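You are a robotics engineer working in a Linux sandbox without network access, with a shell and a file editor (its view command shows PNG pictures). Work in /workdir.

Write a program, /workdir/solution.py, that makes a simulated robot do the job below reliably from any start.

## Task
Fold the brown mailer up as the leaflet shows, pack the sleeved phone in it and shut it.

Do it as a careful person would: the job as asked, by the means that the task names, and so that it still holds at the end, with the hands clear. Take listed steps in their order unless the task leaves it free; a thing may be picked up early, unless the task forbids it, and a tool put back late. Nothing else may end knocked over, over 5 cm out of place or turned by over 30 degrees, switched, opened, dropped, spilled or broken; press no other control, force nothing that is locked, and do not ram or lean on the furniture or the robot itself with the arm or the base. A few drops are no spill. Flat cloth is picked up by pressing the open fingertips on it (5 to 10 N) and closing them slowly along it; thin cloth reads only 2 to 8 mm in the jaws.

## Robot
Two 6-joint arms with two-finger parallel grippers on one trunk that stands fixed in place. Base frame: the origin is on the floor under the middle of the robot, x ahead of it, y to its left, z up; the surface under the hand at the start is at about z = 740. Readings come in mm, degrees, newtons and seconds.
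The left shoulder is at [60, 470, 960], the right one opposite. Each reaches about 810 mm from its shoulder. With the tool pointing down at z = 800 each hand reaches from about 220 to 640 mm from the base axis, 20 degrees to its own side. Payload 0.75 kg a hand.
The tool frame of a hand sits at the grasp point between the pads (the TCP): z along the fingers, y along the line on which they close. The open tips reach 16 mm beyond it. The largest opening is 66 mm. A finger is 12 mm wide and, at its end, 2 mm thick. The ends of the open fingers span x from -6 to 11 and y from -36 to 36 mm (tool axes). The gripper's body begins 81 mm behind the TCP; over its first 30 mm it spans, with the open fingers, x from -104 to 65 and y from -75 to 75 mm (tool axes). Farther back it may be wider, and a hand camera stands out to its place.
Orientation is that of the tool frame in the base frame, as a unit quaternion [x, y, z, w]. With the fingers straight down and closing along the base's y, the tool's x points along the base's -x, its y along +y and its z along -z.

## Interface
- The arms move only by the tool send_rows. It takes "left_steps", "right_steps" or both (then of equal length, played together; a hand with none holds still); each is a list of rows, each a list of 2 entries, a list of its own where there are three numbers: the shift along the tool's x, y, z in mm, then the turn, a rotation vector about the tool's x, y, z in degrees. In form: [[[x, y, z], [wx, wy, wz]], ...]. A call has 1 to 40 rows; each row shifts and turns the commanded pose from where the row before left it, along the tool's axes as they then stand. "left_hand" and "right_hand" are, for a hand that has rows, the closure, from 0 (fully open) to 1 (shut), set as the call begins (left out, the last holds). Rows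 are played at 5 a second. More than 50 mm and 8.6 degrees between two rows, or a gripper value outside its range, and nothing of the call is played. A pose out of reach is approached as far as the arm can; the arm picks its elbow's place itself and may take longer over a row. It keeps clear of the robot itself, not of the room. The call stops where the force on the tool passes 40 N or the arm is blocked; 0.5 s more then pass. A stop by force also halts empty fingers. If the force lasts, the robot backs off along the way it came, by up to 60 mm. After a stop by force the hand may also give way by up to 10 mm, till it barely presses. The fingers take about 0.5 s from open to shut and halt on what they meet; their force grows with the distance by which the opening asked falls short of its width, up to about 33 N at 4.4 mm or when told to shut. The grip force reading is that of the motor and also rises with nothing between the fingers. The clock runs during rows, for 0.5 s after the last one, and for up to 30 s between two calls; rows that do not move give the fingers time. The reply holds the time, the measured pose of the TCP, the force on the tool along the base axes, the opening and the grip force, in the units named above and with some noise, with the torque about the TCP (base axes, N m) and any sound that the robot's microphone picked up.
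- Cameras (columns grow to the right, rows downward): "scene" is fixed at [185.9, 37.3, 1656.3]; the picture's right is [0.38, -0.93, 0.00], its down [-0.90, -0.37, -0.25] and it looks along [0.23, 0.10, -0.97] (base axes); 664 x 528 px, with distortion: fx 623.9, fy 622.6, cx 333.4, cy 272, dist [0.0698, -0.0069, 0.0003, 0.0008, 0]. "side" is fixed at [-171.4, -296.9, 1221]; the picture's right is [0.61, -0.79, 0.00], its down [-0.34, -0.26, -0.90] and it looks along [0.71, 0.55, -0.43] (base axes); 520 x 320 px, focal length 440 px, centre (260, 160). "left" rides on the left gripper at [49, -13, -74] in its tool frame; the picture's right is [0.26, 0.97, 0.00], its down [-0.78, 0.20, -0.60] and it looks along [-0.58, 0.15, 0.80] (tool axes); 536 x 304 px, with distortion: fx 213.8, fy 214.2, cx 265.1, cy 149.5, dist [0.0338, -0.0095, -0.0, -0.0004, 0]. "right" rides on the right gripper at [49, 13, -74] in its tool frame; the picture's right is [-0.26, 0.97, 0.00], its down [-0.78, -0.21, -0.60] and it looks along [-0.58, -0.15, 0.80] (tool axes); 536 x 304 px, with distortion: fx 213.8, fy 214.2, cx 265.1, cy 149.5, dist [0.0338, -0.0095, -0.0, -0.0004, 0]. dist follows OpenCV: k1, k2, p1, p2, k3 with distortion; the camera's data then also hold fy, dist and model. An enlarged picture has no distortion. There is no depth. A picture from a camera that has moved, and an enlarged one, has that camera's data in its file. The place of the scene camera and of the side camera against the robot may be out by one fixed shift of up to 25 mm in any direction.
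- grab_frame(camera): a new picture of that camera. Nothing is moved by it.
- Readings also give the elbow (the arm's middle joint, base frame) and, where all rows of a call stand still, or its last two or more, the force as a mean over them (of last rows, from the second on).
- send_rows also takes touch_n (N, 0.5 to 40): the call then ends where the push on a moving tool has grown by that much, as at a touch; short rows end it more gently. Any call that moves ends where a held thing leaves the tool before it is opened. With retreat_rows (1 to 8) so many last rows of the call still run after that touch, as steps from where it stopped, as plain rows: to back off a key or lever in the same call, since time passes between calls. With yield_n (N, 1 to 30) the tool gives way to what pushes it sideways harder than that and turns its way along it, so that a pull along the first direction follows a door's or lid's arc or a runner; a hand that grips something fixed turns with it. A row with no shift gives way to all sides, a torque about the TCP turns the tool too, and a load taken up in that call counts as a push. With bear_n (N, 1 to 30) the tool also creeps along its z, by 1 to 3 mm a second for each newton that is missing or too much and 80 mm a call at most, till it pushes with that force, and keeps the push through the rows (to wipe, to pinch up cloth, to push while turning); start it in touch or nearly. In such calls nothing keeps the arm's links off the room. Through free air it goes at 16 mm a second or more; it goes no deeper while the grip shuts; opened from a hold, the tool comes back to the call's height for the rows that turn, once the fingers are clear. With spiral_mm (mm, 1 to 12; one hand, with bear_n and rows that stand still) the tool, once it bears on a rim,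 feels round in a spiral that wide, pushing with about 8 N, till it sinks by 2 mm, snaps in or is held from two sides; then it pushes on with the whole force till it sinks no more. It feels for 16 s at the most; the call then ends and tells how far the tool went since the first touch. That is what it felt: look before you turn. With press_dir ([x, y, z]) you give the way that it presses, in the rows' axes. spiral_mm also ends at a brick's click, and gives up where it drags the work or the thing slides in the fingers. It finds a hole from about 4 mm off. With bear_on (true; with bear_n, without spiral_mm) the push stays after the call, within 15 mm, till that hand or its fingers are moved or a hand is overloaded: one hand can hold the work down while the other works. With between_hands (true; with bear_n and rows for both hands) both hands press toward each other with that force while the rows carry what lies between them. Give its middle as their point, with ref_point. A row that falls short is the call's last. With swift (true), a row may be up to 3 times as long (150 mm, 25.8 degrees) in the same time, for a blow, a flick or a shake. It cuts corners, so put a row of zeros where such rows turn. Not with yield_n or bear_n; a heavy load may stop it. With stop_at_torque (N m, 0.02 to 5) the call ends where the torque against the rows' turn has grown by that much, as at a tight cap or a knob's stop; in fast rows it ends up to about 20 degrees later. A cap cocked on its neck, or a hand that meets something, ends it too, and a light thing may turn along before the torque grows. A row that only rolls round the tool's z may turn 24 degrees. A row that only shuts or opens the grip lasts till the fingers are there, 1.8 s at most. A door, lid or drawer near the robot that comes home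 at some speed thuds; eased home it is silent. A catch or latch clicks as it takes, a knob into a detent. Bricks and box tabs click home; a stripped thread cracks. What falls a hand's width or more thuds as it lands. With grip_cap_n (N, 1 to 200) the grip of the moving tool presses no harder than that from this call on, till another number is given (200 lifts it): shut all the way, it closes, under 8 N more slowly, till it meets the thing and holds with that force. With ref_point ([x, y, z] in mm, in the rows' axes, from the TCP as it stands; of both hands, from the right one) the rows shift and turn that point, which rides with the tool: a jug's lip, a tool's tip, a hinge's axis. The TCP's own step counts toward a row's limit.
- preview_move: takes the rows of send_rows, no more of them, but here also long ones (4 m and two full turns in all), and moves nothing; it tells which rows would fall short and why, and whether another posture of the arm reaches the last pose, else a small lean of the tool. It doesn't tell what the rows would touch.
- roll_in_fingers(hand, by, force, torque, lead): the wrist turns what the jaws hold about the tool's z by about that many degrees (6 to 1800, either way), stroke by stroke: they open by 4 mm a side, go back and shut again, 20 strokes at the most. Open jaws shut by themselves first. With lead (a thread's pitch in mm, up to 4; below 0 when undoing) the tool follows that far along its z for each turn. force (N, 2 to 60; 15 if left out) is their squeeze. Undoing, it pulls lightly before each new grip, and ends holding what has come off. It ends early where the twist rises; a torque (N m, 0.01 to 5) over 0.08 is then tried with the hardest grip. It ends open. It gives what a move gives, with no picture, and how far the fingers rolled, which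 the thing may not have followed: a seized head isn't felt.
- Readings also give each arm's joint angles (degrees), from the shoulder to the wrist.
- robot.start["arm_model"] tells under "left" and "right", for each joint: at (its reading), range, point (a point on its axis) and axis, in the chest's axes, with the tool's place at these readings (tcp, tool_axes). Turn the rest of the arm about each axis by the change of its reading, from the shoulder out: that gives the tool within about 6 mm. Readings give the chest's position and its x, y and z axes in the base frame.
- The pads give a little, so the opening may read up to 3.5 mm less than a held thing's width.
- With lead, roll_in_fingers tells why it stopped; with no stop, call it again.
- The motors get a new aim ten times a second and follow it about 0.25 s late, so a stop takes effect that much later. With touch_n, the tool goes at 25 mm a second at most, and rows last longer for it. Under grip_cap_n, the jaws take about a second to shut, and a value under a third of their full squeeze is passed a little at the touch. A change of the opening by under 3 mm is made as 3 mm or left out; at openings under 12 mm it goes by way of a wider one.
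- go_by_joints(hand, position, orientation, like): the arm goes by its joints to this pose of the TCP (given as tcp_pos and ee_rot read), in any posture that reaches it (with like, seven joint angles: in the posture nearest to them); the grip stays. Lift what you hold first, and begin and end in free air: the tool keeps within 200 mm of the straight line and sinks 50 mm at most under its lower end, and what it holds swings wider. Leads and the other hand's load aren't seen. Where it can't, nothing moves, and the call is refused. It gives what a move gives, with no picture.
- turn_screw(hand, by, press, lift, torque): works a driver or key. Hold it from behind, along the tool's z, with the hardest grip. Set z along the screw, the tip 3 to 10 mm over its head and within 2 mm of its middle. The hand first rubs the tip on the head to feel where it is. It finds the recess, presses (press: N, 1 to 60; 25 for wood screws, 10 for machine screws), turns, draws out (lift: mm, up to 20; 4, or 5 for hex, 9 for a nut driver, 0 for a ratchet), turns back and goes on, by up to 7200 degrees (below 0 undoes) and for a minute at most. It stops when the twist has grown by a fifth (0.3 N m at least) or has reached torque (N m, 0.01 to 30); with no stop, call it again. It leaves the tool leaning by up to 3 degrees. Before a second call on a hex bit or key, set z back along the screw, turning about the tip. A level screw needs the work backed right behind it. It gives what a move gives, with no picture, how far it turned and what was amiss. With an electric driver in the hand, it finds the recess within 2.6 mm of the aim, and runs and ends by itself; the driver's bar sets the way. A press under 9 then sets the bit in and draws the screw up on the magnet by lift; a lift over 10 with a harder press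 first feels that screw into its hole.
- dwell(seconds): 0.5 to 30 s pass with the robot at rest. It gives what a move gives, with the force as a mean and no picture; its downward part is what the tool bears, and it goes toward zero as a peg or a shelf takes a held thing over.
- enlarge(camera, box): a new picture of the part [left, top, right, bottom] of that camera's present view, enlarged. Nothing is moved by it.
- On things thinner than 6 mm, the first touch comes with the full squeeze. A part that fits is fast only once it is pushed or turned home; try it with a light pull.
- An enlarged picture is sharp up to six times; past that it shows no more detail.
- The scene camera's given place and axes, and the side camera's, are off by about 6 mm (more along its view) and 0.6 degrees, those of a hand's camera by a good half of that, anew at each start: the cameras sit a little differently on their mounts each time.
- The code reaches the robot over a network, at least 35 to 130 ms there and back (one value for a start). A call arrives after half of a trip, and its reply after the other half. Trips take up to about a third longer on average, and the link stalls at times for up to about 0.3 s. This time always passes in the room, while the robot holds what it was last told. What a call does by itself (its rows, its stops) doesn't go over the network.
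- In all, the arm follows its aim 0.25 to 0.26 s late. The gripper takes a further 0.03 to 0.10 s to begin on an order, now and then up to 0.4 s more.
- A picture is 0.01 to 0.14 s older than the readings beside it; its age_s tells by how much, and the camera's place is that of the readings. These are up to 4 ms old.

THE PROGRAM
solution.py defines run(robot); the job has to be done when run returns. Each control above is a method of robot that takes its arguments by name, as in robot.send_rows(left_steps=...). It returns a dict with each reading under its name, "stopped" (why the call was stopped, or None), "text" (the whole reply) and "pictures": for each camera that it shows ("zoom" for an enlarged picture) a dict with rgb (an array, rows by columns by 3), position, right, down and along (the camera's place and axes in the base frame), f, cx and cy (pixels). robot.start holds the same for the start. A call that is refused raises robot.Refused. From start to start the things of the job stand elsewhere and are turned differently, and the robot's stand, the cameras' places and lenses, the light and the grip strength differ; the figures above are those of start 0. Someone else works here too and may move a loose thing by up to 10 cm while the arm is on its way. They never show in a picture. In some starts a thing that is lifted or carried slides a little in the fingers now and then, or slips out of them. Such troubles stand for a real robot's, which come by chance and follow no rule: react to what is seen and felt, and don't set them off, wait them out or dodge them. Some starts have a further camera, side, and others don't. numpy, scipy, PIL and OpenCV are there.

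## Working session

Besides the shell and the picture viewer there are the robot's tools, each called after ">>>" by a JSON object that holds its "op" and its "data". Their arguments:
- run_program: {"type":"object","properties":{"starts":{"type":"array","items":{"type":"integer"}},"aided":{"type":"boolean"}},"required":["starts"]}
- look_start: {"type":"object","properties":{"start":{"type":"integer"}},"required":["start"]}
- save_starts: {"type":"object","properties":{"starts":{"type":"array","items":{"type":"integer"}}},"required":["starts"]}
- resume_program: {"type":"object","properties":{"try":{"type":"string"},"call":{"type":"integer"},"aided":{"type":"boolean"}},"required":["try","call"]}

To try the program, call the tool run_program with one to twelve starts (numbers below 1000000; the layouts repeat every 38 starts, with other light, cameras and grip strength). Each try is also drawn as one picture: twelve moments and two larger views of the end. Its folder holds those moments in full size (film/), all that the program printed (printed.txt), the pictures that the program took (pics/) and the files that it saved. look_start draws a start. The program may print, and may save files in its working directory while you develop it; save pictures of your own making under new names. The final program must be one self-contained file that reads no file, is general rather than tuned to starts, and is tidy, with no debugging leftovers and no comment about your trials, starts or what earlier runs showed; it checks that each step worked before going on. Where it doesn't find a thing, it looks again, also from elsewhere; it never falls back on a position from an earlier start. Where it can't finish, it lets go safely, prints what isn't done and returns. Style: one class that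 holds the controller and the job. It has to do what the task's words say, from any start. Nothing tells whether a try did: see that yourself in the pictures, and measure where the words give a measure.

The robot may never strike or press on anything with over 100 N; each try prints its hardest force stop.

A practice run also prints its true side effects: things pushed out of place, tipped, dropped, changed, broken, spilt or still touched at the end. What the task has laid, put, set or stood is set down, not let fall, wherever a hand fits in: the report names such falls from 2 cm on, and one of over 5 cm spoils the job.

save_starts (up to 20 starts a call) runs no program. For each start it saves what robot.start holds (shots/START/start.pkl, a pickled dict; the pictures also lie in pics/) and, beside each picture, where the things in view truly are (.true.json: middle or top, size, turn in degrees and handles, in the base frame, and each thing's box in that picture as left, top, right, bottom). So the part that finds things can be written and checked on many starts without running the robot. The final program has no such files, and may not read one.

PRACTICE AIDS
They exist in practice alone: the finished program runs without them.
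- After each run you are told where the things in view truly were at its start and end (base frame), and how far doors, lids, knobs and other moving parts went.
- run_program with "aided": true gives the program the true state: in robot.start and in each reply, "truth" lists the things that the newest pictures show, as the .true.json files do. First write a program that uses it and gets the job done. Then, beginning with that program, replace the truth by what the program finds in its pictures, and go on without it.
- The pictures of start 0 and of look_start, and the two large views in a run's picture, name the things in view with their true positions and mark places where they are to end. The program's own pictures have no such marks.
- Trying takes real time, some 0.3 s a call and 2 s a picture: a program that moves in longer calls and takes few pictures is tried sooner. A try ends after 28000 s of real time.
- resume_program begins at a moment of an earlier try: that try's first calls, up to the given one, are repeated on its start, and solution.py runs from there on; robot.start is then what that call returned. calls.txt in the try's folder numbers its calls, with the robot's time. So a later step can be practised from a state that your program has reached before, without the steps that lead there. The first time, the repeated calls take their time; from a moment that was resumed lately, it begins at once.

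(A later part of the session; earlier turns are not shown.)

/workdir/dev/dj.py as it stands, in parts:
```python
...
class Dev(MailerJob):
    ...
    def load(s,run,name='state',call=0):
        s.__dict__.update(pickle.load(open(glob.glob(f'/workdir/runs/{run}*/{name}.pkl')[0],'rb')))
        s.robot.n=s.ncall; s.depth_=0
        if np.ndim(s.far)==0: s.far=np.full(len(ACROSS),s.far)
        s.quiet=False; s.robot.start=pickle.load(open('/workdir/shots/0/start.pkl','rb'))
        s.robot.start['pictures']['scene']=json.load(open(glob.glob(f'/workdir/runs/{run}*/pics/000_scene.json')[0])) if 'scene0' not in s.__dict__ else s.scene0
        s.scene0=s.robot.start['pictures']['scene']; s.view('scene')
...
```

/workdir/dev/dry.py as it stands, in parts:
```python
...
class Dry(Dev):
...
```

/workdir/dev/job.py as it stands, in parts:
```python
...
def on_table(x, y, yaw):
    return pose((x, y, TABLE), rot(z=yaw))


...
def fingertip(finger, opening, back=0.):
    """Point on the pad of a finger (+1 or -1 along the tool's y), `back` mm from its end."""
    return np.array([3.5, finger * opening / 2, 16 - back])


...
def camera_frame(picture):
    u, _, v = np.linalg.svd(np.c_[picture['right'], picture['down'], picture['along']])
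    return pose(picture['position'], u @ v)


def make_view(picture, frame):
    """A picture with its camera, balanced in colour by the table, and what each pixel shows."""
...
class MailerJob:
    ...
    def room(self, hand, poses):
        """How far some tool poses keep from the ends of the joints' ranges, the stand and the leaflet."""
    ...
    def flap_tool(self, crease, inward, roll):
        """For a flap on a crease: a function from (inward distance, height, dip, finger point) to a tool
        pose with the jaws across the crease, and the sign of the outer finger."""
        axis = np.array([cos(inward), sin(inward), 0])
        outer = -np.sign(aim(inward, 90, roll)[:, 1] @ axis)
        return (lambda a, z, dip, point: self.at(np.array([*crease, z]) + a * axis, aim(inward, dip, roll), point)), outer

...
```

```bash
cd /workdir; cat dev/dj.py dev/sweep.py dev/build.py; cat runs/104_start109/out.txt | tail -40; cat runs/104_start109/trace.txt | tail -80 | cut -c1-220
```

```text
"""dev wrapper round the assembled job"""
import glob,json,pickle,numpy as np
src=''.join(open(f).read() for f in sorted(glob.glob('/workdir/src/[a-y]_*.py'))); open('/workdir/dev/job.py','w').write(src)
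from job import *
np.set_printoptions(precision=1,suppress=True,linewidth=220)
NM={'front wall':'front','back wall':'back','lid':'lid','tuck flap':'tuck'}
for h in HANDS: NM.update({f'{h} {a}':f'{h} {b}' for a,b in {'outer wall':'outer','wall top':'top','inner wall':'inner','front ear':'front ear','back ear':'back ear','lid wing':'wing'}.items()})
SH=lambda n:''.join(w[0].upper() if w in HANDS else w[0]+'e' if w in('front','back') and 'ear' in n else '' if w=='ear' else w for w in n.split())
def fit_truth(T):
    A=[];B=[]
    if 'brown mailer' not in T: return None
    A.append((0,0)); B.append(T['brown mailer']['centre'][:2]); y0=T['brown mailer']['yaw']
    for k,p in (('front wall',(0,-54)),('back wall',(0,54)),('left outer wall',(-93.2,0)),('right outer wall',(93.2,0))):
        if 'brown mailer '+k in T: A.append(p); B.append(T['brown mailer '+k]['pivot'][:2])
    A=np.c_[np.array(A,float),np.zeros(len(A))]; B=np.array(B)
    x=least_squares(lambda x:np.r_[(apply(on_table(*x),A)[:,:2]-B).ravel(),x[2]-y0],[*B[0],y0]).x
    return on_table(*x)
class Spy:
    def __init__(s,r): s.r=r; s.n=0
    def __getattr__(s,n):
        f=getattr(s.r,n)
        if not callable(f) or n=='Refused': return f
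        def g(**k):
            s.n+=1; r=f(**k)
            if 'out of reach' in r.get('text',''): print('SHORT',[l[:300] for l in r['text'].split('\n') if 'reach' in l])
            if r.get('stopped'): print('STOP',r['stopped'][:70])
            if r.get("heard"): print("HEARD",r["heard"])
            return r
        return g
class Dev(MailerJob):
    quiet=False; eps=1.2; tags=()
    def truth(s,*cams):
        T={}
        for c in cams:
            for t in s.robot.grab_frame(camera=c).get('truth',[]): T[t['name']]=t
        return T,{NM[k[13:]]:t['now'] for k,t in T.items() if k[13:] in NM}
    def dbg(s,tag,hand=None,cams=None):
        if s.quiet is True: return
        loud=s.quiet!=2 or tag in s.tags
        T,a=({},{}) if not loud else s.truth(*(cams or ([hand] if hand else ['scene']))); m=T.get('brown mailer',{}); o=''
        if hand:
            Mi=inv(s.box); w=s.reply[hand+'_opening']; c=s.contact[hand]; c=np.array([c[0],np.sign(c[1])*w/2,c[2]])
            o=f"pt {apply(Mi@s.where(hand),c)} err {apply(Mi@s.where(hand),TIP)-apply(Mi@s.wanted(hand),TIP)} w {w} g {s.reply[hand+'_gripper_force']} F {s.reply[hand+'_ft_force']@s.box[:3,:3]} oF {s.reply[OTHER[hand]+'_ft_force']@s.box[:3,:3]}"
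        last=getattr(s,'_a',{}); (print if loud else s.trace)(tag,o,{SH(k):v for k,v in a.items() if abs(v-last.get(k,0))>s.eps},*([m['centre'],m['yaw'],m['tilt']] if m else [])); s._a={**last,**{k:v for k,v in a.items() if abs(v-last.get(k,0))>s.eps}}
    def trace(s,*a): print(s.robot.n,*a,file=open('trace.txt','a'))
    def __init__(s,robot): super().__init__(Spy(robot)); s.robot.n=0
    def play(s,h,path,*a,**k):
        super().play(h,path,*a,**k)
        if not isinstance(s.robot.r,type): open('log.txt','a').write(' '.join(f'{v:.3f}' for v in np.r_[SIDE[h],s.goal[h],s.heading[h],s.force[h],s.joints(h)-s.goal[h],s.reply[h+'_ft_force'],getattr(s,'bias',{h:np.zeros(6)})[h]])+'\n')
    def note(s,*a):
        if a[0]=='STEP': s.trace(*a)
        if a[0]!='shot' or a[2]<.45: print(*[round(float(v),2) if isinstance(v,(float,np.floating)) else v for v in a])
    def take(s,n,r,k):
        v=super().take(n,r,k); s.__dict__.setdefault('T',{}).update({t['name']:t for t in r.get('truth',[])}); s.__dict__.setdefault('P',{})[n]=(r['pictures'][k],v.frame); return v
    def look(s,*creases):
        s.T={}; P=s.P={}; old=(s.box,dict(s.angle)); s.nlook=getattr(s,'nlook',0)+1
        try: super().look(*creases)
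        finally:
            a={NM[k[13:]]:t['now'] for k,t in s.T.items() if k[13:] in NM}; b=fit_truth(s.T)
            if b is not None: b=getattr(s,'gauge',np.eye(4))@b
            pickle.dump(dict(pics=P,old=old,creases=creases,box=s.box if b is None else b,angle={**s.angle,**a},fresh=list(a),T=s.T),open(f'look{s.nlook:02}.pk','wb'))
            print(f'LOOK{s.nlook} {s.share:.2f}',s.box[:2,3].round(),round(yaw_of(s.box),1),'' if b is None else f'e{apply(inv(b),s.box[:3,3])[:2]} {wrap(yaw_of(s.box)-yaw_of(b)):.1f}',
              ' '.join(f"{SH(k)} {v:.0f}"+(f'/{a[k]:.0f}' if k in a else '') for k,v in s.angle.items() if k in creases or abs(v-old[1][k])>3 or abs(v-a.get(k,v))>5))
    def check_still(s):
        try: super().check_still()
        finally:
            if s.still>10: print('still',s.still)
    def find_thing(s,name,so,k,h):
        s.T={}; f=super().find_thing(name,so,k,h); t=s.T.get('sleeved phone' if name=='phone' else 'blue parts tray')
        if t and h: print('  true',(f[:2,3]-apply(s.gauge,t['centre'])[:2]),round(wrap(2*(yaw_of(f)-t['yaw']))/2))
        return f
    def adjust(s,scene):
        super().adjust(scene); b=fit_truth(getattr(s,'T',{}))
        if b is not None: s.gauge=s.box@inv(b); print('GAUGE',s.box[:2,3]-b[:2,3],round(yaw_of(s.gauge),2))
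    def dump(s,name='state',loud=True):
        pickle.dump({a:v for a,v in s.__dict__.items() if a not in('robot','reply','P','overview')}|{'ncall':s.robot.n+1},open(name+'.pkl','wb')); s.robot.dwell(seconds=.5); (print if loud else s.trace)('DUMP',name,s.robot.n)
    def load(s,run,name='state',call=0):
        s.__dict__.update(pickle.load(open(glob.glob(f'/workdir/runs/{run}*/{name}.pkl')[0],'rb')))
        s.robot.n=s.ncall; s.depth_=0
        if np.ndim(s.far)==0: s.far=np.full(len(ACROSS),s.far)
        s.quiet=False; s.robot.start=pickle.load(open('/workdir/shots/0/start.pkl','rb'))
        s.robot.start['pictures']['scene']=json.load(open(glob.glob(f'/workdir/runs/{run}*/pics/000_scene.json')[0])) if 'scene0' not in s.__dict__ else s.scene0
        s.scene0=s.robot.start['pictures']['scene']; s.view('scene')
    def snap(s,hand,name,box=(150,60,390,240)):
        cv2.imwrite(name+'.png',s.robot.enlarge(camera=hand,box=list(box))['pictures']['zoom']['rgb'][...,::-1])
    def tipsnap(s,hand,point,half=16):
        pic=s.robot.start['pictures'][hand]; x,y,d=apply(inv(s.mount[hand]),point); m=np.array([pic['cx'],pic['cy']])+pic['f']*np.array([x,y])/d; h=pic['f']*half/d*np.array([1,.75])
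        im=s.robot.enlarge(camera=hand,box=np.r_[m-h,m+h].astype(int).tolist())['pictures']['zoom']['rgb'][...,::-1]
        s.__dict__.setdefault('ims',[]).append(cv2.resize(im,(400,300),interpolation=cv2.INTER_AREA))
    def sheet(s,name='sheet',n=4):
        ims=s.ims+[s.ims[0]*0]*(-len(s.ims)%n); cv2.imwrite(name+'.png',np.vstack([np.hstack(ims[i:i+n]) for i in range(0,len(ims),n)])); s.ims=[]
    def attempt(s,what,done,step,*a):
        was=done(); s.depth_=getattr(s,'depth_',0)+1; n=itertools.count()
        def noted(): s.note('STEP',what,next(n)); step()
        try: super().attempt(what,done,noted,*a)
        finally: s.depth_-=1
        if not was and not s.depth_: s.dump(what.replace(' ','_'),False)
    def stages(s,*names):
        try:
            for n in names: getattr(s,n)(); s.dump(n)
        except (Trouble,s.robot.Refused) as t: print('NOT DONE',t); s.dump('fail')
    ALL=('prepare','raise_walls','fold_ears','fold_sides','pack_phone','shut_lid','return_tray')
    def main(s,first='prepare',tags=()):
        import sys,time
        s.quiet=2; s.tags=tags; t=time.time(); sys.stdout=open('out.txt','w',buffering=1)
        try: s.stages(*s.ALL[s.ALL.index(first):])
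        finally:
            sys.stdout=sys.__stdout__; L=open('out.txt').read().split('\n')
            print([l for l in L if l.startswith('NOT') or l.startswith('STEP') and l[-1]!='0'],round(time.time()-t))
import sys; sys.path.insert(0,'/workdir/dev')
from dj import *
def run(robot): Dev(robot).main(tags=('seated',))
"""assemble src -> /workdir/solution.py (and a copy in dev/final.py)"""
import glob,re
t=''.join(open(f).read() for f in sorted(glob.glob('/workdir/src/[a-z]_*.py')))
t=re.sub(r'(?m)^ *self\.(dbg|note|dump)\(.*\n','',t)
t=re.sub(r'(?m)^ *self\.(share|still) = .*\n','',t)
assert not re.search(r'dbg|\.note|dump',t)
compile(t,'solution.py','exec')
for p in ('/workdir/solution.py','/workdir/dev/final.py'): open(p,'w').write(t)
print(len(t.split('\n')),'lines; long:',sum(len(l)>120 for l in t.split('\n')))
adjust 0.24 [  0.7  -0.3   0.6  -2.3   1.2   0.   -2.8  -4.6   0.3  -0.1  -0.1  -0.1  -0.3   0.2  -0.2   0.8   2.3   1.7  -0.2   2.6  -1.6  -0.2  -0.4  -0.2  23.7 -15.4  -0.3]
GAUGE [-6.8  1.4] -0.13
tray [ 326. -108.] 86.0 0.82
  true [-0.6  1.8] 0
STEP slide the tray aside 0
phone [ 326. -108.] 84.0 0.65
tray [ 362. -294.] 86.0 0.8
  true [0.9 0.8] 0
STEP lay the blank ready 0
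lay the blank ready: once more
STEP lay the blank ready 1
lay the blank ready: once more
STEP lay the blank ready 2
lay the blank ready: once more
STEP lay the blank ready 3
adjust 0.39 [  0.6  -0.1   0.5  -2.4   1.4  -0.1  -2.6  -4.3  -0.2  -0.1  -0.2  -0.1  -0.4   0.2  -0.2   0.8   2.4   1.6  -0.2   2.1  -0.3  -0.2  -0.4  -0.2  22.9 -15.   -0.3   0.1   0.5  -0. ]
GAUGE [-6.7  2.3] -0.06
DUMP prepare 221
STEP lift the front wall 0
LOOK1 0.99 [319. 132.] -0.9 e[-0.4 -0.7] 0.0 front 1/1
lift the front wall: once more
STEP lift the front wall 1
LOOK2 0.99 [319. 136.] -0.8 e[-0.1 -0.4] -0.1 front 0/-0
lift the front wall: once more
STEP lift the front wall 2
LOOK3 0.99 [318. 135.] -0.5 e[-0.4 -0.2] 0.0 front 1/1
lift the front wall: once more
STEP lift the front wall 3
LOOK4 0.99 [318. 137.] -0.8 e[-0.4 -0.1] 0.4 front 1/0
lift the front wall: once more
STEP lift the front wall 4
LOOK5 0.99 [318. 141.] -0.8 e[-0.4 -0.7] 0.2 front 1/1
lift the front wall: once more
STEP lift the front wall 5
LOOK6 0.99 [318. 142.] -0.5 e[-0.4 -0. ] 0.0 front 1/0
NOT DONE could not lift the front wall
DUMP fail 361
56 STEP slide the tray aside 0
62 gripped pt [337.3 157.9   4.5] err [ 1.4  1.  -1. ] w 2.4 g 32.5 F [-2.5  0.2  7.3] oF [-0.4 -1.5 -0.3] {}
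75 DUMP slide_the_tray_aside 75
76 STEP lay the blank ready 0
88 dragged pt [-103.2   -2.5    4.1] err [-0.  -1.7  0.4] w 11.6 g 0.1 F [0.  6.3 2.3] oF [-11.1  -2.3   3.8] {}
88 dragged pt [120.   49.4   3.6] err [3.8 4.8 0.3] w 11.2 g 0.2 F [-11.1  -2.3   3.8] oF [0.  6.3 2.3] {}
99 STEP lay the blank ready 1
113 dragged pt [-125.1   39.9    3.9] err [-0.6 -2.7  0.1] w 12.2 g 0.0 F [0.6 7.1 3.3] oF [11.9 -6.9  9. ] {}
113 dragged pt [121.9 168.9   4.3] err [ 0.1  2.2 -0.2] w 12.2 g 0.1 F [11.9 -6.9  9. ] oF [0.6 7.1 3.3] {}
124 STEP lay the blank ready 2
138 dragged pt [-102.   148.8    4. ] err [1.4 1.5 0.1] w 11.9 g 0.8 F [-7.5 -4.6  8.4] oF [  0.  -12.5   9.2] {}
138 dragged pt [123.   59.3   5.7] err [ 4.8  2.1 -0.3] w 11.6 g 0.1 F [  0.  -12.5   9.2] oF [-7.5 -4.6  8.4] {}
149 STEP lay the blank ready 3
161 dragged pt [ 37.5 201.    3.8] err [2.2 0.8 0.3] w 12.2 g 0.1 F [-7.2  1.5  9.9] oF [-6.1 -4.2  7.3] {}
161 dragged pt [ 72.1 -79.    4.5] err [ 0.1 -1.6  0.1] w 11.9 g 0.1 F [-6.1 -4.2  7.3] oF [-7.2  1.5  9.9] {}
173 DUMP lay_the_blank_ready 173
221 STEP lift the front wall 0
227 pressed pt [-45.5 -51.1   2.4] err [-0.2 -0.1 -0.3] w 56.1 g 0.6 F [ 3.8  7.  21.7] oF [0.4 1.1 0.7] {}
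231 pinched pt [-46.7 -56.2   2.2] err [-1.4 -1.1 -0.1] w 47.9 g 9.4 F [ -2.3 -10.   20.3] oF [-0.1 -0.6  0.8] {}
232 lifted pt [-45.8 -53.7   2.2] err [-0.3 -2.6 -0.3] w 47.9 g 8.8 F [ -4.6 -17.3  23.5] oF [-0.3  0.7  0.5] {}
233 lifted pt [-46.  -53.3   2.3] err [-0.4 -2.1 -0.5] w 47.6 g 9.0 F [ -4.  -14.8  22. ] oF [-0.1  0.1 -0.6] {}
234 held pt [-46.  -53.3   2.3] err [-0.4 -1.9 -0.5] w 47.3 g 8.8 F [ -2.1 -11.3  21.4] oF [-0.8 -0.1  0.4] {}
244 STEP lift the front wall 1
250 pressed pt [-46.2 -51.6   2.4] err [-0.2 -0.  -0.3] w 55.8 g 0.8 F [-1.  -2.9 18.7] oF [-0.5 -0.4 -0.1] {}
254 pinched pt [-47.5 -60.    2.4] err [-1.4 -2.4  0. ] w 43.9 g 8.6 F [ 5.4  8.9 10.9] oF [0.4 0.7 0. ] {}
255 lifted pt [-46.9 -55.4   2.2] err [-0.8 -3.3 -0.5] w 42.8 g 9.4 F [ -4.3 -14.2  21.4] oF [-0.6 -0.8 -0.2] {}
256 lifted pt [-46.5 -54.1   2.3] err [-0.4 -2.  -0.5] w 42.8 g 9.1 F [ -2.5 -12.3  19.7] oF [ 1.1  0.5 -1. ] {}
257 held pt [-46.6 -54.    2.3] err [-0.4 -1.9 -0.5] w 42.8 g 9.9 F [ -1.5 -10.5  20.2] oF [ 0.8 -0.5 -0.3] {}
267 STEP lift the front wall 2
273 pressed pt [-46.2 -50.3   2.3] err [-0.2 -0.2 -0.2] w 56.4 g 1.1 F [ 0.3 -3.  18.3] oF [-0.9 -0.4 -0.5] {}
277 pinched pt [-47.3 -53.9   2.3] err [-1.2  0.6  0. ] w 47.6 g 9.1 F [ 3.7  6.5 23.3] oF [-0.3 -0.2 -0.1] {}
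278 lifted pt [-47.  -52.9   2.2] err [-0.9 -2.5 -0.2] w 47.3 g 8.3 F [ -4.3 -17.7  24.2] oF [-0.8  0.4  0.5] {}
279 lifted pt [-46.6 -52.2   2.3] err [-0.5 -1.8 -0.3] w 47.3 g 9.0 F [ -3.4 -14.6  20.4] oF [ 0.6  0.  -0.2] {}
280 held pt [-46.5 -52.1   2.3] err [-0.4 -1.5 -0.3] w 46.9 g 9.2 F [ -1.5 -11.8  21.8] oF [ 0.5 -0.2 -0.2] {}
290 STEP lift the front wall 3
296 pressed pt [-48.8 -49.9   2.4] err [-0.3 -0.4 -0.2] w 56.4 g 1.1 F [-1.1 -4.2 19.1] oF [ 0.1  0.4 -0.3] {}
300 pinched pt [-49.9 -53.4   2.4] err [-1.4  0.1  0.1] w 48.3 g 8.8 F [ 4.1  3.8 24.1] oF [ 0.1 -0.6  0.7] {}
301 lifted pt [-49.4 -52.4   2.2] err [-0.8 -2.4 -0.2] w 47.9 g 8.9 F [ -3.1 -11.4  24.5] oF [-0.5 -0.2  0.7] {}
302 lifted pt [-49.6 -52.    2.4] err [-1.  -2.1 -0.2] w 47.9 g 9.8 F [-0.4 -4.2 23.4] oF [-0.2 -0.3  0. ] {}
303 held pt [-49.7 -51.9   2.4] err [-1.1 -1.9 -0.2] w 47.6 g 9.4 F [ 0.2 -4.2 23.2] oF [-1.1 -1.1 -0.9] {}
313 STEP lift the front wall 4
320 pressed pt [-46.5 -50.9   2.4] err [ 0.  0. -0.] w 56.1 g 0.5 F [-0.4 -2.7 19.2] oF [ 0.3 -0.8  0.2] {}
324 pinched pt [-47.5 -55.2   2.4] err [-0.9  0.5  0.3] w 46.6 g 9.6 F [-1.1 -6.8 19.2] oF [ 0.5  0.1 -0.1] {}
325 lifted pt [-47.2 -54.5   2.3] err [-0.6 -3.4  0.1] w 46.6 g 8.9 F [ -4.6 -17.8  24.9] oF [-0.1 -0.3  0.5] {}
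326 lifted pt [-47.1 -53.4   2.3] err [-0.5 -2.1 -0.1] w 46.2 g 10.0 F [ -3.5 -16.   22.2] oF [-0.3 -0.4  0.7] {}
327 held pt [-47.1 -53.1   2.3] err [-0.5 -1.8 -0.1] w 46.2 g 9.4 F [ -2.  -11.5  21.9] oF [-0.8 -0.3 -0.2] {}
337 STEP lift the front wall 5
343 pressed pt [-46.6 -50.6   2.5] err [-0.1  0.2 -0.2] w 56.1 g 0.8 F [ 2.7  7.3 20.7] oF [-0.1 -0.9  0.6] {}
347 pinched pt [-47.8 -55.9   2.3] err [-1.3 -0.3  0.1] w 46.6 g 8.6 F [ 0.8  0.  22.3] oF [-0.3 -1.   1.1] {}
348 lifted pt [-47.5 -54.4   2.4] err [-0.9 -3.3 -0.1] w 46.2 g 8.6 F [ -4.5 -16.8  22.2] oF [-0.1 -0.5  0.3] {}
349 lifted pt [-47.2 -53.    2.2] err [-0.6 -1.9 -0.5] w 46.2 g 9.8 F [ -3.3 -13.4  21.2] oF [ 0.5  0.5 -0.1] {}
350 held pt [-47.2 -52.8   2.3] err [-0.6 -1.7 -0.4] w 46.2 g 9.3 F [ -1.7 -10.8  20.4] oF [ 0.7  0.6 -0.4] {}
```

```bash
cd /workdir/dev; cat dry.py t4.py; ls ../runs/104_start109/ ../runs/104_start109/film; python3 t4.py 1 33 x 2>&1 | tail -60
```

```text
"""offline dry run: reach and clearances"""
from dj import *
from scipy.spatial import cKDTree
def _loft(secs,step):
    P=[]
    for (s0,*a),(s1,*b) in zip(secs,secs[1:]):
        for t in np.linspace(0,1,max(2,int((s1-s0)/step)+1)):
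            x0,x1,y0,y1=np.array(a)*(1-t)+np.array(b)*t; z=16-(s0+(s1-s0)*t)
            xs=np.linspace(x0,x1,max(2,int((x1-x0)/step)+1)); ys=np.linspace(y0,y1,max(2,int((y1-y0)/step)+1))
            P+=[(x,y,z) for i,x in enumerate(xs) for j,y in enumerate(ys) if t in(0,1) or i in(0,len(xs)-1) or j in(0,len(ys)-1)]
    return np.array(P)
FING=_loft([(0,-2.5,9.5,0,2),(52,-20,17,3.2,25),(80,-30,22,5,31),(97,-30,25,5,31)],4)
def _body(g):
    return np.vstack([_loft(s,9) for s in ([(97,-35,25,-75,75),(125,-35,25,-75,75)],[(125,-30,30,-30,30),(216,-30,30,-30,30)],[(105,-104,-60,-23,23),(160,-104,-60,-23,23)],
      [(130,-60,-30,-15,15),(170,-60,-30,-15,15)],[(90,42,65,-13*g-12,-13*g+12),(115,25,65,-13*g-12,-13*g+12)])])
BODY={h:_body(SIDE[h]) for h in HANDS}
def fingers(w): return np.vstack([FING+[0,w/2,0],(FING+[0,w/2,0])*[1,-1,1]])
def poly_dist(P,o):
    a=np.array(o,float); b=np.roll(a,-1,0); e=b-a; keep=(e*e).sum(1)>1e-9; a=a[keep]; e=e[keep]; b=b[keep]
    d=P[:,None,:2]-a; t=np.clip((d*e).sum(2)/(e*e).sum(1),0,1); r=np.linalg.norm(d-t[...,None]*e,axis=2).min(1)
    y=P[:,None,1]; ins=(((a[:,1]>y)!=(b[:,1]>y))&(d[...,0]<e[:,0]*d[...,1]/np.where(e[:,1]==0,1e-9,e[:,1]))).sum(1)%2==1
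    return np.hypot(np.where(ins,0,r),np.maximum(0,abs(P[:,2]-1.4)-1.4))
def panels_dist(P,F,skip=(),far=30):
    best=(far,'')
    for n,(_,_,_,o) in PANELS.items():
        if n in skip: continue
        L=apply(inv(F[n]),P); o=np.array(o); m=(abs(L[:,2])<best[0]+3)&(L[:,:2]>o.min(0)-best[0]).all(1)&(L[:,:2]<o.max(0)+best[0]).all(1)
        if m.any():
            d=poly_dist(L[m],o).min()
            if d<best[0]: best=(d,n)
    return best
def cloud(h,M,w):
    f=fingers(w); b=apply(M,BODY[h])
    try:
        q=joints_for(h,M); F=links(h,q); arm=np.linspace(F[2][:3,3],F[4][:3,3],16); b=np.vstack([b,arm-[0,0,25],arm+[0,25,0],arm-[0,25,0]])
    except Trouble: q=None
    return apply(M,f[f[:,2]<10]),b,q
def report(h,M,w,box,ang,skip=()):
    F=panel_frames(box,ang); f,b,q=cloud(h,M,w); A=np.vstack([f,b])
    flat=tuple(n for n in PANELS if F[n][2,2]>.999 and abs(F[n][2,3]-TABLE)<2)
    slab=np.hypot(np.maximum(0,A[:,0]-170),np.maximum(0,np.maximum(A[:,2]-833,785-A[:,2]))).min()
    return dict(f=panels_dist(f,F,tuple(skip)+flat),b=panels_dist(b,F),tab=b[:,2].min()-740,slab=slab,q=q,xmax=A[:,0].max())
def apart(Ml,wl,Mr,wr):
    a=np.vstack(cloud('left',Ml,wl)[:2]); b=np.vstack(cloud('right',Mr,wr)[:2]); return cKDTree(a).query(b,distance_upper_bound=99)[0].min().clip(0,99)
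def show(r): return f"fing {r['f'][0]:.0f} {SH(r['f'][1])} body {r['b'][0]:.0f} {SH(r['b'][1])} tab {r['tab']:.0f} slab {r['slab']:.0f} xmax {r['xmax']:.0f} q {None if r['q'] is None else np.round(r['q']).astype(int).tolist()}"
class Dry(Dev):
    skip=(); quiet=True; every=2
    def __init__(s,box,angle={}):
        s._g={h:joints_for(h,s.rest_pose(h)) for h in HANDS}; s.goal={}
        class R: Refused=KeyError; start={h+'_opening':66 for h in HANDS}
        super().__init__(R); s.box=box; s.angle.update(angle); s.worst={}; s.rows=0
    def read_pose(s,h): return tool_pose(h,s.goal.get(h,s._g[h]))
    def commands(s,h,path,forces=None):
        o=OTHER[h]
        for q in list(path)[::-s.every]:
            M=tool_pose(h,q); r=report(h,M,s.opening[h],s.box,s.angle,s.skip)
            for k,v in (('fing',r['f']),('body',r['b']),('tab',(r['tab'],'')),('slab',(r['slab'],'')),('leaf',((lambda A:(np.interp(A[:,1],ACROSS,s.far)+.58*(A[:,2]-740)-A[:,0]).min())(np.vstack(cloud(h,M,s.opening[h])[:2])),'')),('lee',(leeway(q),f'j{1+np.argmin(np.minimum(q-JOINT_RANGE[:,0],JOINT_RANGE[:,1]-q))}')),
                ('hands',(apart(*((M,s.opening[h],s.wanted(o),s.opening[o]) if h=='left' else (s.wanted(o),s.opening[o],M,s.opening[h]))),''))):
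                if k not in s.worst or v[0]<s.worst[k][0]: s.worst[k]=(v[0],h[0]+':'+SH(v[1]))
        s.rows+=len(path); return super().commands(h,path,forces)
    def send(s,c,**k):
        for h in HANDS: s.reply[h+'_opening']=s.opening[h]+(10 if k.get('grip_cap_n',200)<200 else 0) if getattr(s,'what','')!='pack the phone' else 55; s.reply[h+'_opening']=s.reply[h+'_opening'] or 2; s.reply[h+'_gripper_force']=8; s.reply[h+'_ft_force']=np.array([0,0,30.])
    def jump(s,h,M): s.goal[h]=s.solve(h,M)
    def check_still(s): pass
    def dump(s,*a): pass
    def trace(s,*a): pass
    def look(s,*a): pass
    def wait(s,t): s.rows+=5*t
    def dbg(s,tag,*a,**k): s.mark(tag)
    def mark(s,tag=''):
        if s.worst: print(f'{tag:10}',' | '.join(f'{k} {v:.0f} {n}' for k,(v,n) in s.worst.items()),f'| t {s.rows/5:.0f}')
        s.worst={}
"""dry run of the whole job after prepare, with random outcomes"""
from dry import *
import sys,collections
class D(Dry):
    every=4
    def __init__(s,rng,far):
        s.rng=rng; U=rng.uniform
        super().__init__(None); s.far=far; s.box=s.keep_clear([on_table(345,18,0)],{'front':90})[0]@pose((U(-9,9),U(-9,9),0),rot(z=U(-4,4)))
        s.tray_place=on_table(U(300,450),U(-250,0),U(0,180)); s.tray=s.phone=on_table(U(360,400),U(-350,-300),yaw_of(s.tray_place))
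    def dbg(s,*a,**k): pass
    def note(s,*a): pass
    def find_tray(s): pass
    def find_phone(s,h=None): h and s.view_down(s.phone[:2,3],170)
    def view(s,n): pass
    def withdraw(s): raise SystemError
    def attempt(s,what,done,step,look,tries=3):
        if done(): return
        was=getattr(s,'what',''); s.what=what; U=s.rng.uniform
        try: step()
        except Trouble as t:
            import traceback; FAIL[what+': '+str(t)+' @'+'/'.join(f.name for f in traceback.extract_tb(t.__traceback__)[1:4])].append((round(s.far.min()),*s.box[:2,3].round(),round(yaw_of(s.box))))
            for h in HANDS: s.gate[h]=None; s.jump(h,s.rest_pose(h)); s.opening[h]=66
        s.what=was; A=s.angle; h='left' if 'left' in what else 'right'
        if what=='lift the front wall': A['front']=U(8,18)
        if what=='lift the tuck flap': A['tuck']=U(8,18)
        if what=='raise the front wall': A['front']=U(83,92); A['left front ear']=A['right front ear']=U(-24,0)
        if what=='lift the back wall': A['back']=U(36,54); A['lid']=U(0,3)
        if what=='raise the back wall': A['back']=U(83,90); A['lid']=U(0,10)
        if what.endswith(' ear'): A[what[9:]]=U(74,90)
        if 'side flap' in what: A[h+' inner']=U(9,20)
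        if what.endswith('side wall') and 'raise' in what: A[h+' outer']=U(36,46); A[h+' top']=U(45,55); A[h+' inner']=U(14,24)
        if 'latch' in what: A[h+' outer']=A[h+' top']=A[h+' inner']=90; A['front']=U(84,90); A['back']=U(82,90)
        if 'wing' in what: A[h+' wing']=U(80,95)
        if what=='bend the tuck flap': A['tuck']=U(44,60)
        if what=='lower the lid': A['lid']=U(34,48)
        if what=='shut the lid': A['lid']=90; A['tuck']=90
        if what=='pack the phone': s.phone=s.box
        if what not in('move the mailer',): s.box=s.box@pose((U(-3,3),U(-3,3),0),rot(z=U(-1.5,1.5)))
        W=WORST[what]
        for k,v in s.worst.items():
            if k not in W or v[0]<W[k][0]: W[k]=v
        s.worst={}; TIME[what]=s.rows/5; s.rows=0
    def route(s,g): s.rt=super().route(g); return s.rt
    def grip_track(s,h,spot,az,route): s.rt=route; return super().grip_track(h,spot,az,route)
    def carry(s,h,track,*a):
        super().carry(h,track,*a); U=s.rng.uniform; route=s.rt
        if a: s.tray=route[-1]
        else: s.box=route[-1]@pose((U(-8,8),U(-8,8),0),rot(z=U(-4,4)))
    def tow(s,route): print('TOW',s.box[:2,3],s.angle['lid']); super().tow(route)
FAIL=collections.defaultdict(list); WORST=collections.defaultdict(dict); TIME={}
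FARS=pickle.load(open('/tmp/fars.pk','rb')); LAY=eval(sys.argv[2])
if len(sys.argv)>3: D.commands=MailerJob.commands
for i in range(int(sys.argv[1])):
    rng=np.random.default_rng(i); j=D(rng,FARS[LAY[i%len(LAY)]][1])
    for st in (j.raise_walls,j.fold_ears,j.fold_sides,j.pack_phone,j.shut_lid,j.return_tray): st()
for w,W in WORST.items(): print(f'{w:32}',' | '.join(f'{k} {v:.0f} {n}' for k,(v,n) in W.items() if k not in('fing',)),f't {TIME[w]:.0f}')
for k,v in FAIL.items(): print(len(v),k,np.array(v[:4]).astype(int).tolist())
../runs/104_start109/:
calls.txt
fail.pkl
film
film.png
lay_the_blank_ready.pkl
log.txt
look01.pk
look02.pk
look03.pk
look04.pk
look05.pk
look06.pk
out.txt
pics
prepare.pkl
printed.txt
slide_the_tray_aside.pkl
solution.py
trace.txt

../runs/104_start109/film:
00_0s.png
01_48s.png
02_89s.png
03_124s.png
04_170s.png
05_251s.png
06_349s.png
07_410s.png
08_473s.png
09_516s.png
10_563s.png
11_605s.png
Traceback (most recent call last):
  File "/workdir/dev/t4.py", line 54, in <module>
    rng=np.random.default_rng(i); j=D(rng,FARS[LAY[i%len(LAY)]][1])
                                                     ~~~^^^^^
TypeError: object of type 'int' has no len()
```

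```bash
cd /workdir/dev; python3 t4.py 2 "[33]" 2>&1 | tail -40
```

```text
lift the front wall              body 30 r: | tab 82 r: | slab 37 r: | leaf 163 r: | lee 2 r:j2 | hands 99 r: t 26
lift the tuck flap               body 30 l: | tab 68 l: | slab 91 l: | leaf 180 l: | lee 13 l:j5 | hands 99 l: t 38
raise the front wall             body 22 l:lid | tab 25 l: | slab 44 r: | leaf 127 r: | lee 4 r:j5 | hands 15 r: t 44
lift the back wall               body 14 r:front | tab 36 l: | slab 64 r: | leaf 152 r: | lee 11 r:j2 | hands 12 l: t 46
move the mailer                  body 0 r:Rwing | tab 108 r: | slab 27 r: | leaf 154 l: | lee 3 r:j2 | hands 94 r: t 12
raise the back wall              body 30 r: | tab 22 r: | slab 67 r: | leaf 21 l: | lee 15 r:j5 | hands 95 l: t 60
fold the right back ear          body 8 r:Rwing | tab 25 l: | slab 97 r: | leaf 81 r: | lee 13 r:j5 | hands 99 l: t 44
fold the right front ear         body 4 r:Rwing | tab 25 l: | slab 44 r: | leaf 123 r: | lee 24 r:j3 | hands 99 l: t 40
fold the left back ear           body 8 l:Lwing | tab 25 r: | slab 89 l: | leaf 69 l: | lee 15 l:j5 | hands 99 r: t 43
fold the left front ear          body 4 l:Lwing | tab 25 r: | slab 42 l: | leaf 153 l: | lee 23 r:j5 | hands 99 r: t 40
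lift the right side flap         body 1 r:Rwing | tab 69 r: | slab 65 r: | leaf 142 r: | lee 22 r:j2 | hands 99 r: t 38
raise the right side wall        body 0 l:lid | tab 33 r: | slab 46 r: | leaf 148 l: | lee 5 r:j6 | hands 46 r: t 62
latch the right side wall        body 3 r:Rwing | tab 25 l: | slab 35 r: | leaf 132 r: | lee 11 r:j5 | hands 99 l: t 55
press the right side wall home   body 16 r:Rwing | tab 70 r: | slab 99 r: | leaf 123 r: | lee 19 r:j5 | hands 99 r: t 11
lift the left side flap          body 0 l:Lwing | tab 69 l: | slab 65 l: | leaf 168 l: | lee 22 l:j5 | hands 99 l: t 38
raise the left side wall         body 0 l:Lwing | tab 33 l: | slab 50 l: | leaf 120 r: | lee 11 l:j6 | hands 46 l: t 62
latch the left side wall         body 1 l:Lwing | tab 70 r: | slab 36 l: | leaf 163 l: | lee 9 l:j5 | hands 91 l: t 54
press the left side wall home    body 16 l:Lwing | tab 70 l: | slab 101 l: | leaf 160 l: | lee 20 l:j5 | hands 99 l: t 11
pack the phone                   body 3 r:lid | tab 98 r: | slab 82 r: | leaf 94 r: | lee 21 r:j2 | hands 99 r: t 30
bend the left wing               body 16 r:tuck | tab 108 l: | slab 103 l: | leaf 94 l: | lee 5 l:j6 | hands 62 l: t 46
bend the right wing              body 16 l:tuck | tab 108 r: | slab 122 r: | leaf 114 l: | lee 6 r:j6 | hands 62 r: t 46
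bend the tuck flap               body 30 r: | tab 70 r: | slab 122 r: | leaf 142 r: | lee 24 r:j3 | hands 99 r: t 29
lower the lid                    body 14 r:tuck | tab 164 r: | slab 114 r: | leaf 111 r: | lee 24 r:j3 | hands 99 r: t 28
shut the lid                     body 4 l:tuck | tab 71 l: | slab 37 r: | leaf 80 l: | lee 24 l:j5 | hands 14 r: t 42
slide the mailer aside           body 30 l: | tab 128 l: | slab 122 l: | leaf 98 l: | lee 23 l:j2 | hands 99 l: t 14
slide the tray back              body 30 r: | tab 83 r: | slab 98 r: | leaf 108 r: | lee 12 r:j5 | hands 99 r: t 15
```

View /workdir/runs/104_start109/film/11_605s.png

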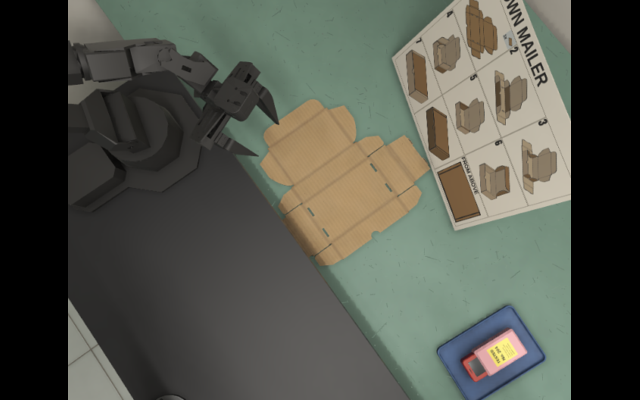

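```bash
cd /workdir/dev; cat > t20.py <<'E'
from dry import *
for x in (320,345):
  for y in (0,18,50,80,110,140):
    j=Dry(on_table(x,y,0)); out=[]
    for h,r,cx in (('right',90,-45),('left',90,-45),('left',-90,-45),('left',-90,45),('left',90,45)):
        tool,outer=j.flap_tool((cx,-54),90,r); pt=fingertip(-outer,50)
        out.append([round(j.room(h,[tool(4,CARD,90+a,pt)])) for a in (-8,0,15,23,31)])
    print(x,y,*out)
E
python3 t20.py
```

```text
320 0 [16, 16, 16, 16, 14] [-99, 6, 16, 16, 15] [-99, 1, 0, -2, -6] [-99, -99, 10, 16, 20] [-99, -99, 9, 15, 19]
320 18 [16, 16, 16, 16, 9] [1, 12, 16, 16, 13] [-2, 1, 0, -2, -6] [-99, -99, 15, 19, 22] [-99, -99, 14, 18, 21]
320 50 [16, 16, 16, 10, -3] [12, 16, 16, 16, 11] [-2, 1, 0, -2, -6] [-6, 9, 20, 24, 17] [-99, 8, 19, 23, 21]
320 80 [16, 16, 10, -3, -99] [16, 16, 16, 16, 9] [-2, 1, 0, -2, -6] [8, 16, 25, 25, 9] [7, 15, 24, 26, 19]
320 110 [16, 16, -2, -99, -99] [16, 16, 16, 13, 8] [-2, 1, 0, -2, -6] [15, 21, 29, 22, 2] [14, 20, 28, 23, 18]
320 140 [16, 9, -99, -99, -99] [16, 16, 16, 11, 8] [-2, 1, 0, -2, -6] [20, 25, 27, 17, -4] [20, 25, 28, 21, 18]
345 0 [28, 28, 24, 18, 11] [-99, 2, 17, 22, 17] [-99, 3, 5, 5, 5] [-99, -99, 6, 13, 17] [-99, -99, 4, 12, 16]
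345 18 [28, 28, 21, 15, 6] [-99, 9, 21, 25, 16] [-5, 5, 5, 5, 5] [-99, -99, 11, 16, 19] [-99, -99, 10, 15, 19]
345 50 [28, 25, 15, 6, -99] [9, 16, 26, 21, 13] [5, 5, 5, 5, 5] [-99, 4, 17, 21, 17] [-99, 2, 16, 20, 23]
345 80 [24, 20, 7, -99, -99] [16, 22, 28, 18, 12] [5, 5, 5, 5, 5] [3, 12, 22, 25, 10] [1, 11, 21, 24, 22]
345 110 [19, 14, -99, -99, -99] [21, 26, 24, 16, 11] [5, 5, 5, 5, -3] [12, 18, 26, 22, 3] [11, 17, 25, 26, 21]
345 140 [13, 6, -99, -99, -99] [26, 28, 21, 14, 11] [5, 5, 5, 5, 2] [17, 23, 30, 17, -3] [16, 22, 29, 24, 21]
```

```bash
cd /workdir; tail -22 runs/104_start77/out.txt | cut -c1-200; head -12 runs/104_start77/out.txt | cut -c1-200; ls runs/104_start77/pics | tail -20; grep -h "^phone" runs/10[0-4]*/out.txt runs/09[7-9]*/out.txt | awk '{print $NF}' | tr '\n' ' '
```

```text
LOOK18 0.97 [352.  36.] -90.9 e[ 0.6 -0.2] 0.4 Rtop 90/95
STEP lift the left side flap 0
STEP move the mailer 0
LOOK19 0.98 [349.   1.] -89.6 e[ 0.6 -0.1] 0.3 
STOP stopped in row 3 (left hand): the held thing left the tool; the comman
LOOK20 0.98 [350.  -6.] -88.8 e[ 1.  -0.3] 0.1 Louter -0/-0 Ltop 7/-0 Linner 5/13
STEP raise the left side wall 0
LOOK21 0.98 [350.  -3.] -88.8 e[ 0.3 -0.3] -0.0 Louter 52/51 Ltop 47/58 Linner 26/14
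STEP latch the left side wall 0
HEARD click, click
seated pt [-86.4  -5.8  66.5] err [ 1.5 -0.7 -0.8] w 0.0 g 21.5 F [ 1.3  1.4 -3.3] oF [-0.1 -0.8 19.2] {'Rtop': 94.9, 'Rinner': 85.5, 'Ltop': 95.1, 'Linner': 85.4, 'Louter': 89.4, 'Lfe': 89.5, 'Lbe': 
LOOK22 0.98 [350.  -4.] -88.5 e[ 0.4 -0.3] -0.0 Louter 91/89 Ltop 77/94 Linner 58/85
STEP press the left side wall home 0
LOOK23 0.98 [349.  -2.] -88.7 e[-0.  -0.1] -0.0 
DUMP fold_sides 825
phone [728. 144.] 84.0 0.15
phone [ 398. -348.] 30.0 0.19
phone [ 452. -402.] 54.0 0.2
phone [704. 138.] 78.0 0.19
phone [656. 174.] 108.0 0.19
NOT DONE the phone was not found
DUMP fail 847
adjust 0.25 [  0.7   0.    0.   -4.6   0.3   2.1   0.7   1.7   1.4  -0.2   0.   -0.1   0.5  -0.2  -0.1  -0.2  -1.7   0.5   0.   -1.3   2.3  -0.2   0.1   0.1 -11.7   1.5   0.6]
GAUGE [0.6 7. ] 0.67
tray [426.  40.] 26.0 0.6
  true [ 1.8 -4.5] 1
STEP slide the tray aside 0
phone [422.  54.] 24.0 0.59
tray [ 398. -330.] 24.0 0.22
tray [ 398. -332.] 24.0 0.64
  true [-0.6 -4.2] 1
STEP lay the blank ready 0
lay the blank ready: once more
STEP lay the blank ready 1
851_zoom.json
851_zoom.png
855_scene.json
855_scene.png
865_scene.json
865_scene.png
866_zoom.json
866_zoom.png
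867_zoom.json
867_zoom.png
869_scene.json
869_scene.png
872_right.json
872_right.png
877_right.json
877_right.png
882_right.json
882_right.png
887_right.json
887_right.png
0.65 0.69 0.17 0.62 0.17 0.72 0.65 0.59 0.15 0.19 0.2 0.19 0.19 0.73 0.76 0.75 0.64 0.66 0.57 0.71 0.17 0.18 0.59 0.66 0.4 0.72 0.57 0.71 0.53 0.73 0.69 0.51 0.13 0.29 0.41 0.13 0.28 0.47 0.69 0.72 0.73 0.75 0.66 0.72 0.72 0.75 0.66 0.67 0.69 0.66 0.74 0.63 0.72 0.42 0.73 0.69 0.72 0.61 0.74 0.65 0.67 0.73 0.76 0.63 
```

```bash
cd /workdir/dev; cat mont.py; python3 mont.py 104_start77 869 872 877 882; grep -h "^phone\|^tray" ../runs/10[0-4]*/out.txt ../runs/09[7-9]*/out.txt | awk '$NF<0.5' 
```

```text
import sys,cv2,numpy as np,glob
run=glob.glob(f'/workdir/runs/{sys.argv[1]}*')[0]; rows=[]
for n in map(int,sys.argv[2:]):
    a=cv2.imread(f'{run}/pics/{n:03}_scene.png'); a=cv2.resize(a[110:400,130:500],(440,345))
    z=[cv2.resize(cv2.imread(f),(440,345),interpolation=cv2.INTER_AREA) for k in (1,2) for f in glob.glob(f'{run}/pics/{n+k:03}_zoom.png')]
    rows.append(np.hstack([a]+z+[a*0]*(2-len(z))))
cv2.imwrite('/workdir/v.png',np.vstack(rows))
tray [ 608. -246.] 102.0 0.07
phone [662. -54.] 168.0 0.17
phone [662. -54.] 168.0 0.17
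tray [ 560. -258.] 102.0 0.07
tray [ 398. -330.] 24.0 0.22
phone [728. 144.] 84.0 0.15
phone [ 398. -348.] 30.0 0.19
phone [ 452. -402.] 54.0 0.2
phone [704. 138.] 78.0 0.19
phone [656. 174.] 108.0 0.19
phone [344.   0.] 156.0 0.17
phone [314. -30.] 90.0 0.18
phone [ 362. -336.] 132.0 0.4
tray [ 290. -168.] 48.0 0.08
phone [254. -90.] 48.0 0.13
phone [ 398. -306.] 90.0 0.29
phone [ 398. -294.] 90.0 0.41
phone [ 464. -276.] 48.0 0.13
phone [ 398. -306.] 90.0 0.28
phone [ 394. -290.] 92.0 0.47
tray [ 278. -162.] 48.0 0.08
phone [ 398. -294.] 84.0 0.42[ WARN:0@0.023] global loadsave.cpp:275 findDecoder imread_('/workdir/runs/104_start77/pics/872_scene.png'): can't open/read file: check file path/integrity
Traceback (most recent call last):
  File "/workdir/dev/mont.py", line 4, in <module>
    a=cv2.imread(f'{run}/pics/{n:03}_scene.png'); a=cv2.resize(a[110:400,130:500],(440,345))
                                                               ~^^^^^^^^^^^^^^^^^
TypeError: 'NoneType' object is not subscriptable
```

View /workdir/v.png

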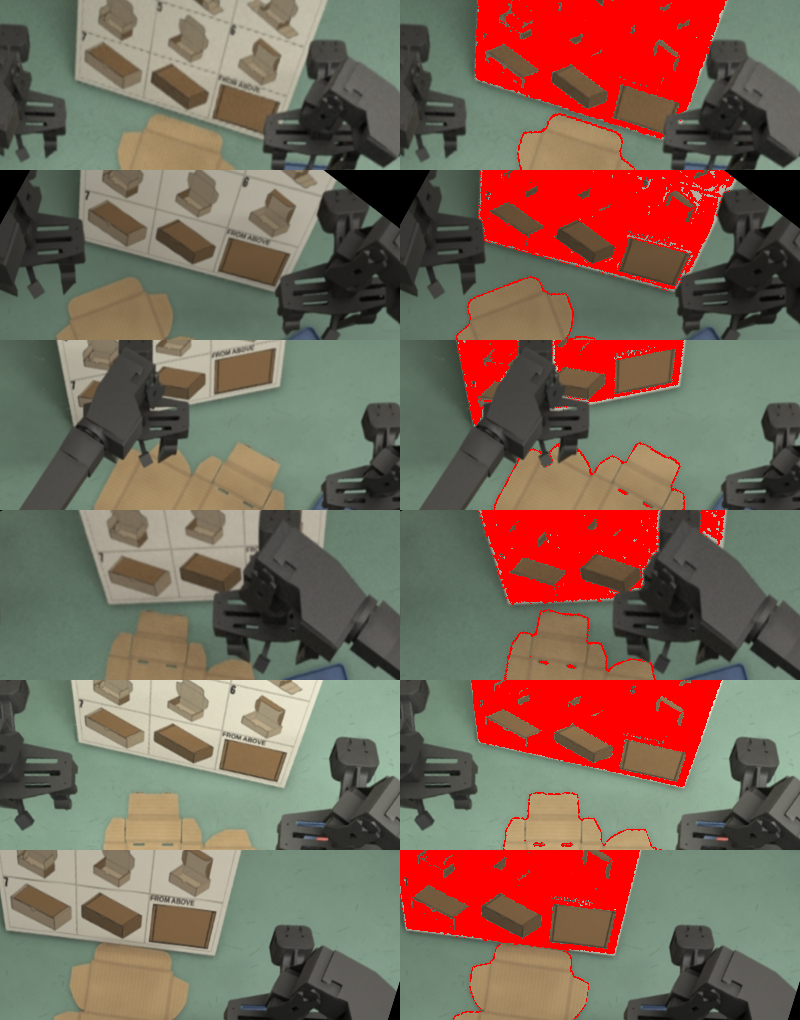

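```bash
cd /workdir/dev; cat > t21.py <<'E'
from dj import *
import sys
run=glob.glob(f'/workdir/runs/{sys.argv[1]}*')[0]
COL=np.array([(90,90,90),(80,160,80),(40,120,200),(230,230,230),(200,80,40),(200,160,255),(0,0,255),(0,255,255),(255,0,255)],np.uint8)
rows=[]
for n in sys.argv[2:]:
    f=glob.glob(f'{run}/pics/{int(n):03}_*.png')[0]; p=json.load(open(f[:-3]+'json')); p['rgb']=cv2.imread(f)[...,::-1].copy()
    v=make_view(p,camera_frame(p)); a=np.hstack([p['rgb'][...,::-1],COL[v.kinds]]); rows.append(cv2.resize(a,(1072,a.shape[0]*1072//a.shape[1]),interpolation=cv2.INTER_AREA))
cv2.imwrite('/workdir/v.png',np.vstack(rows))
E
python3 t21.py 104_start77 869 872 877
```

```text
(no output)
```

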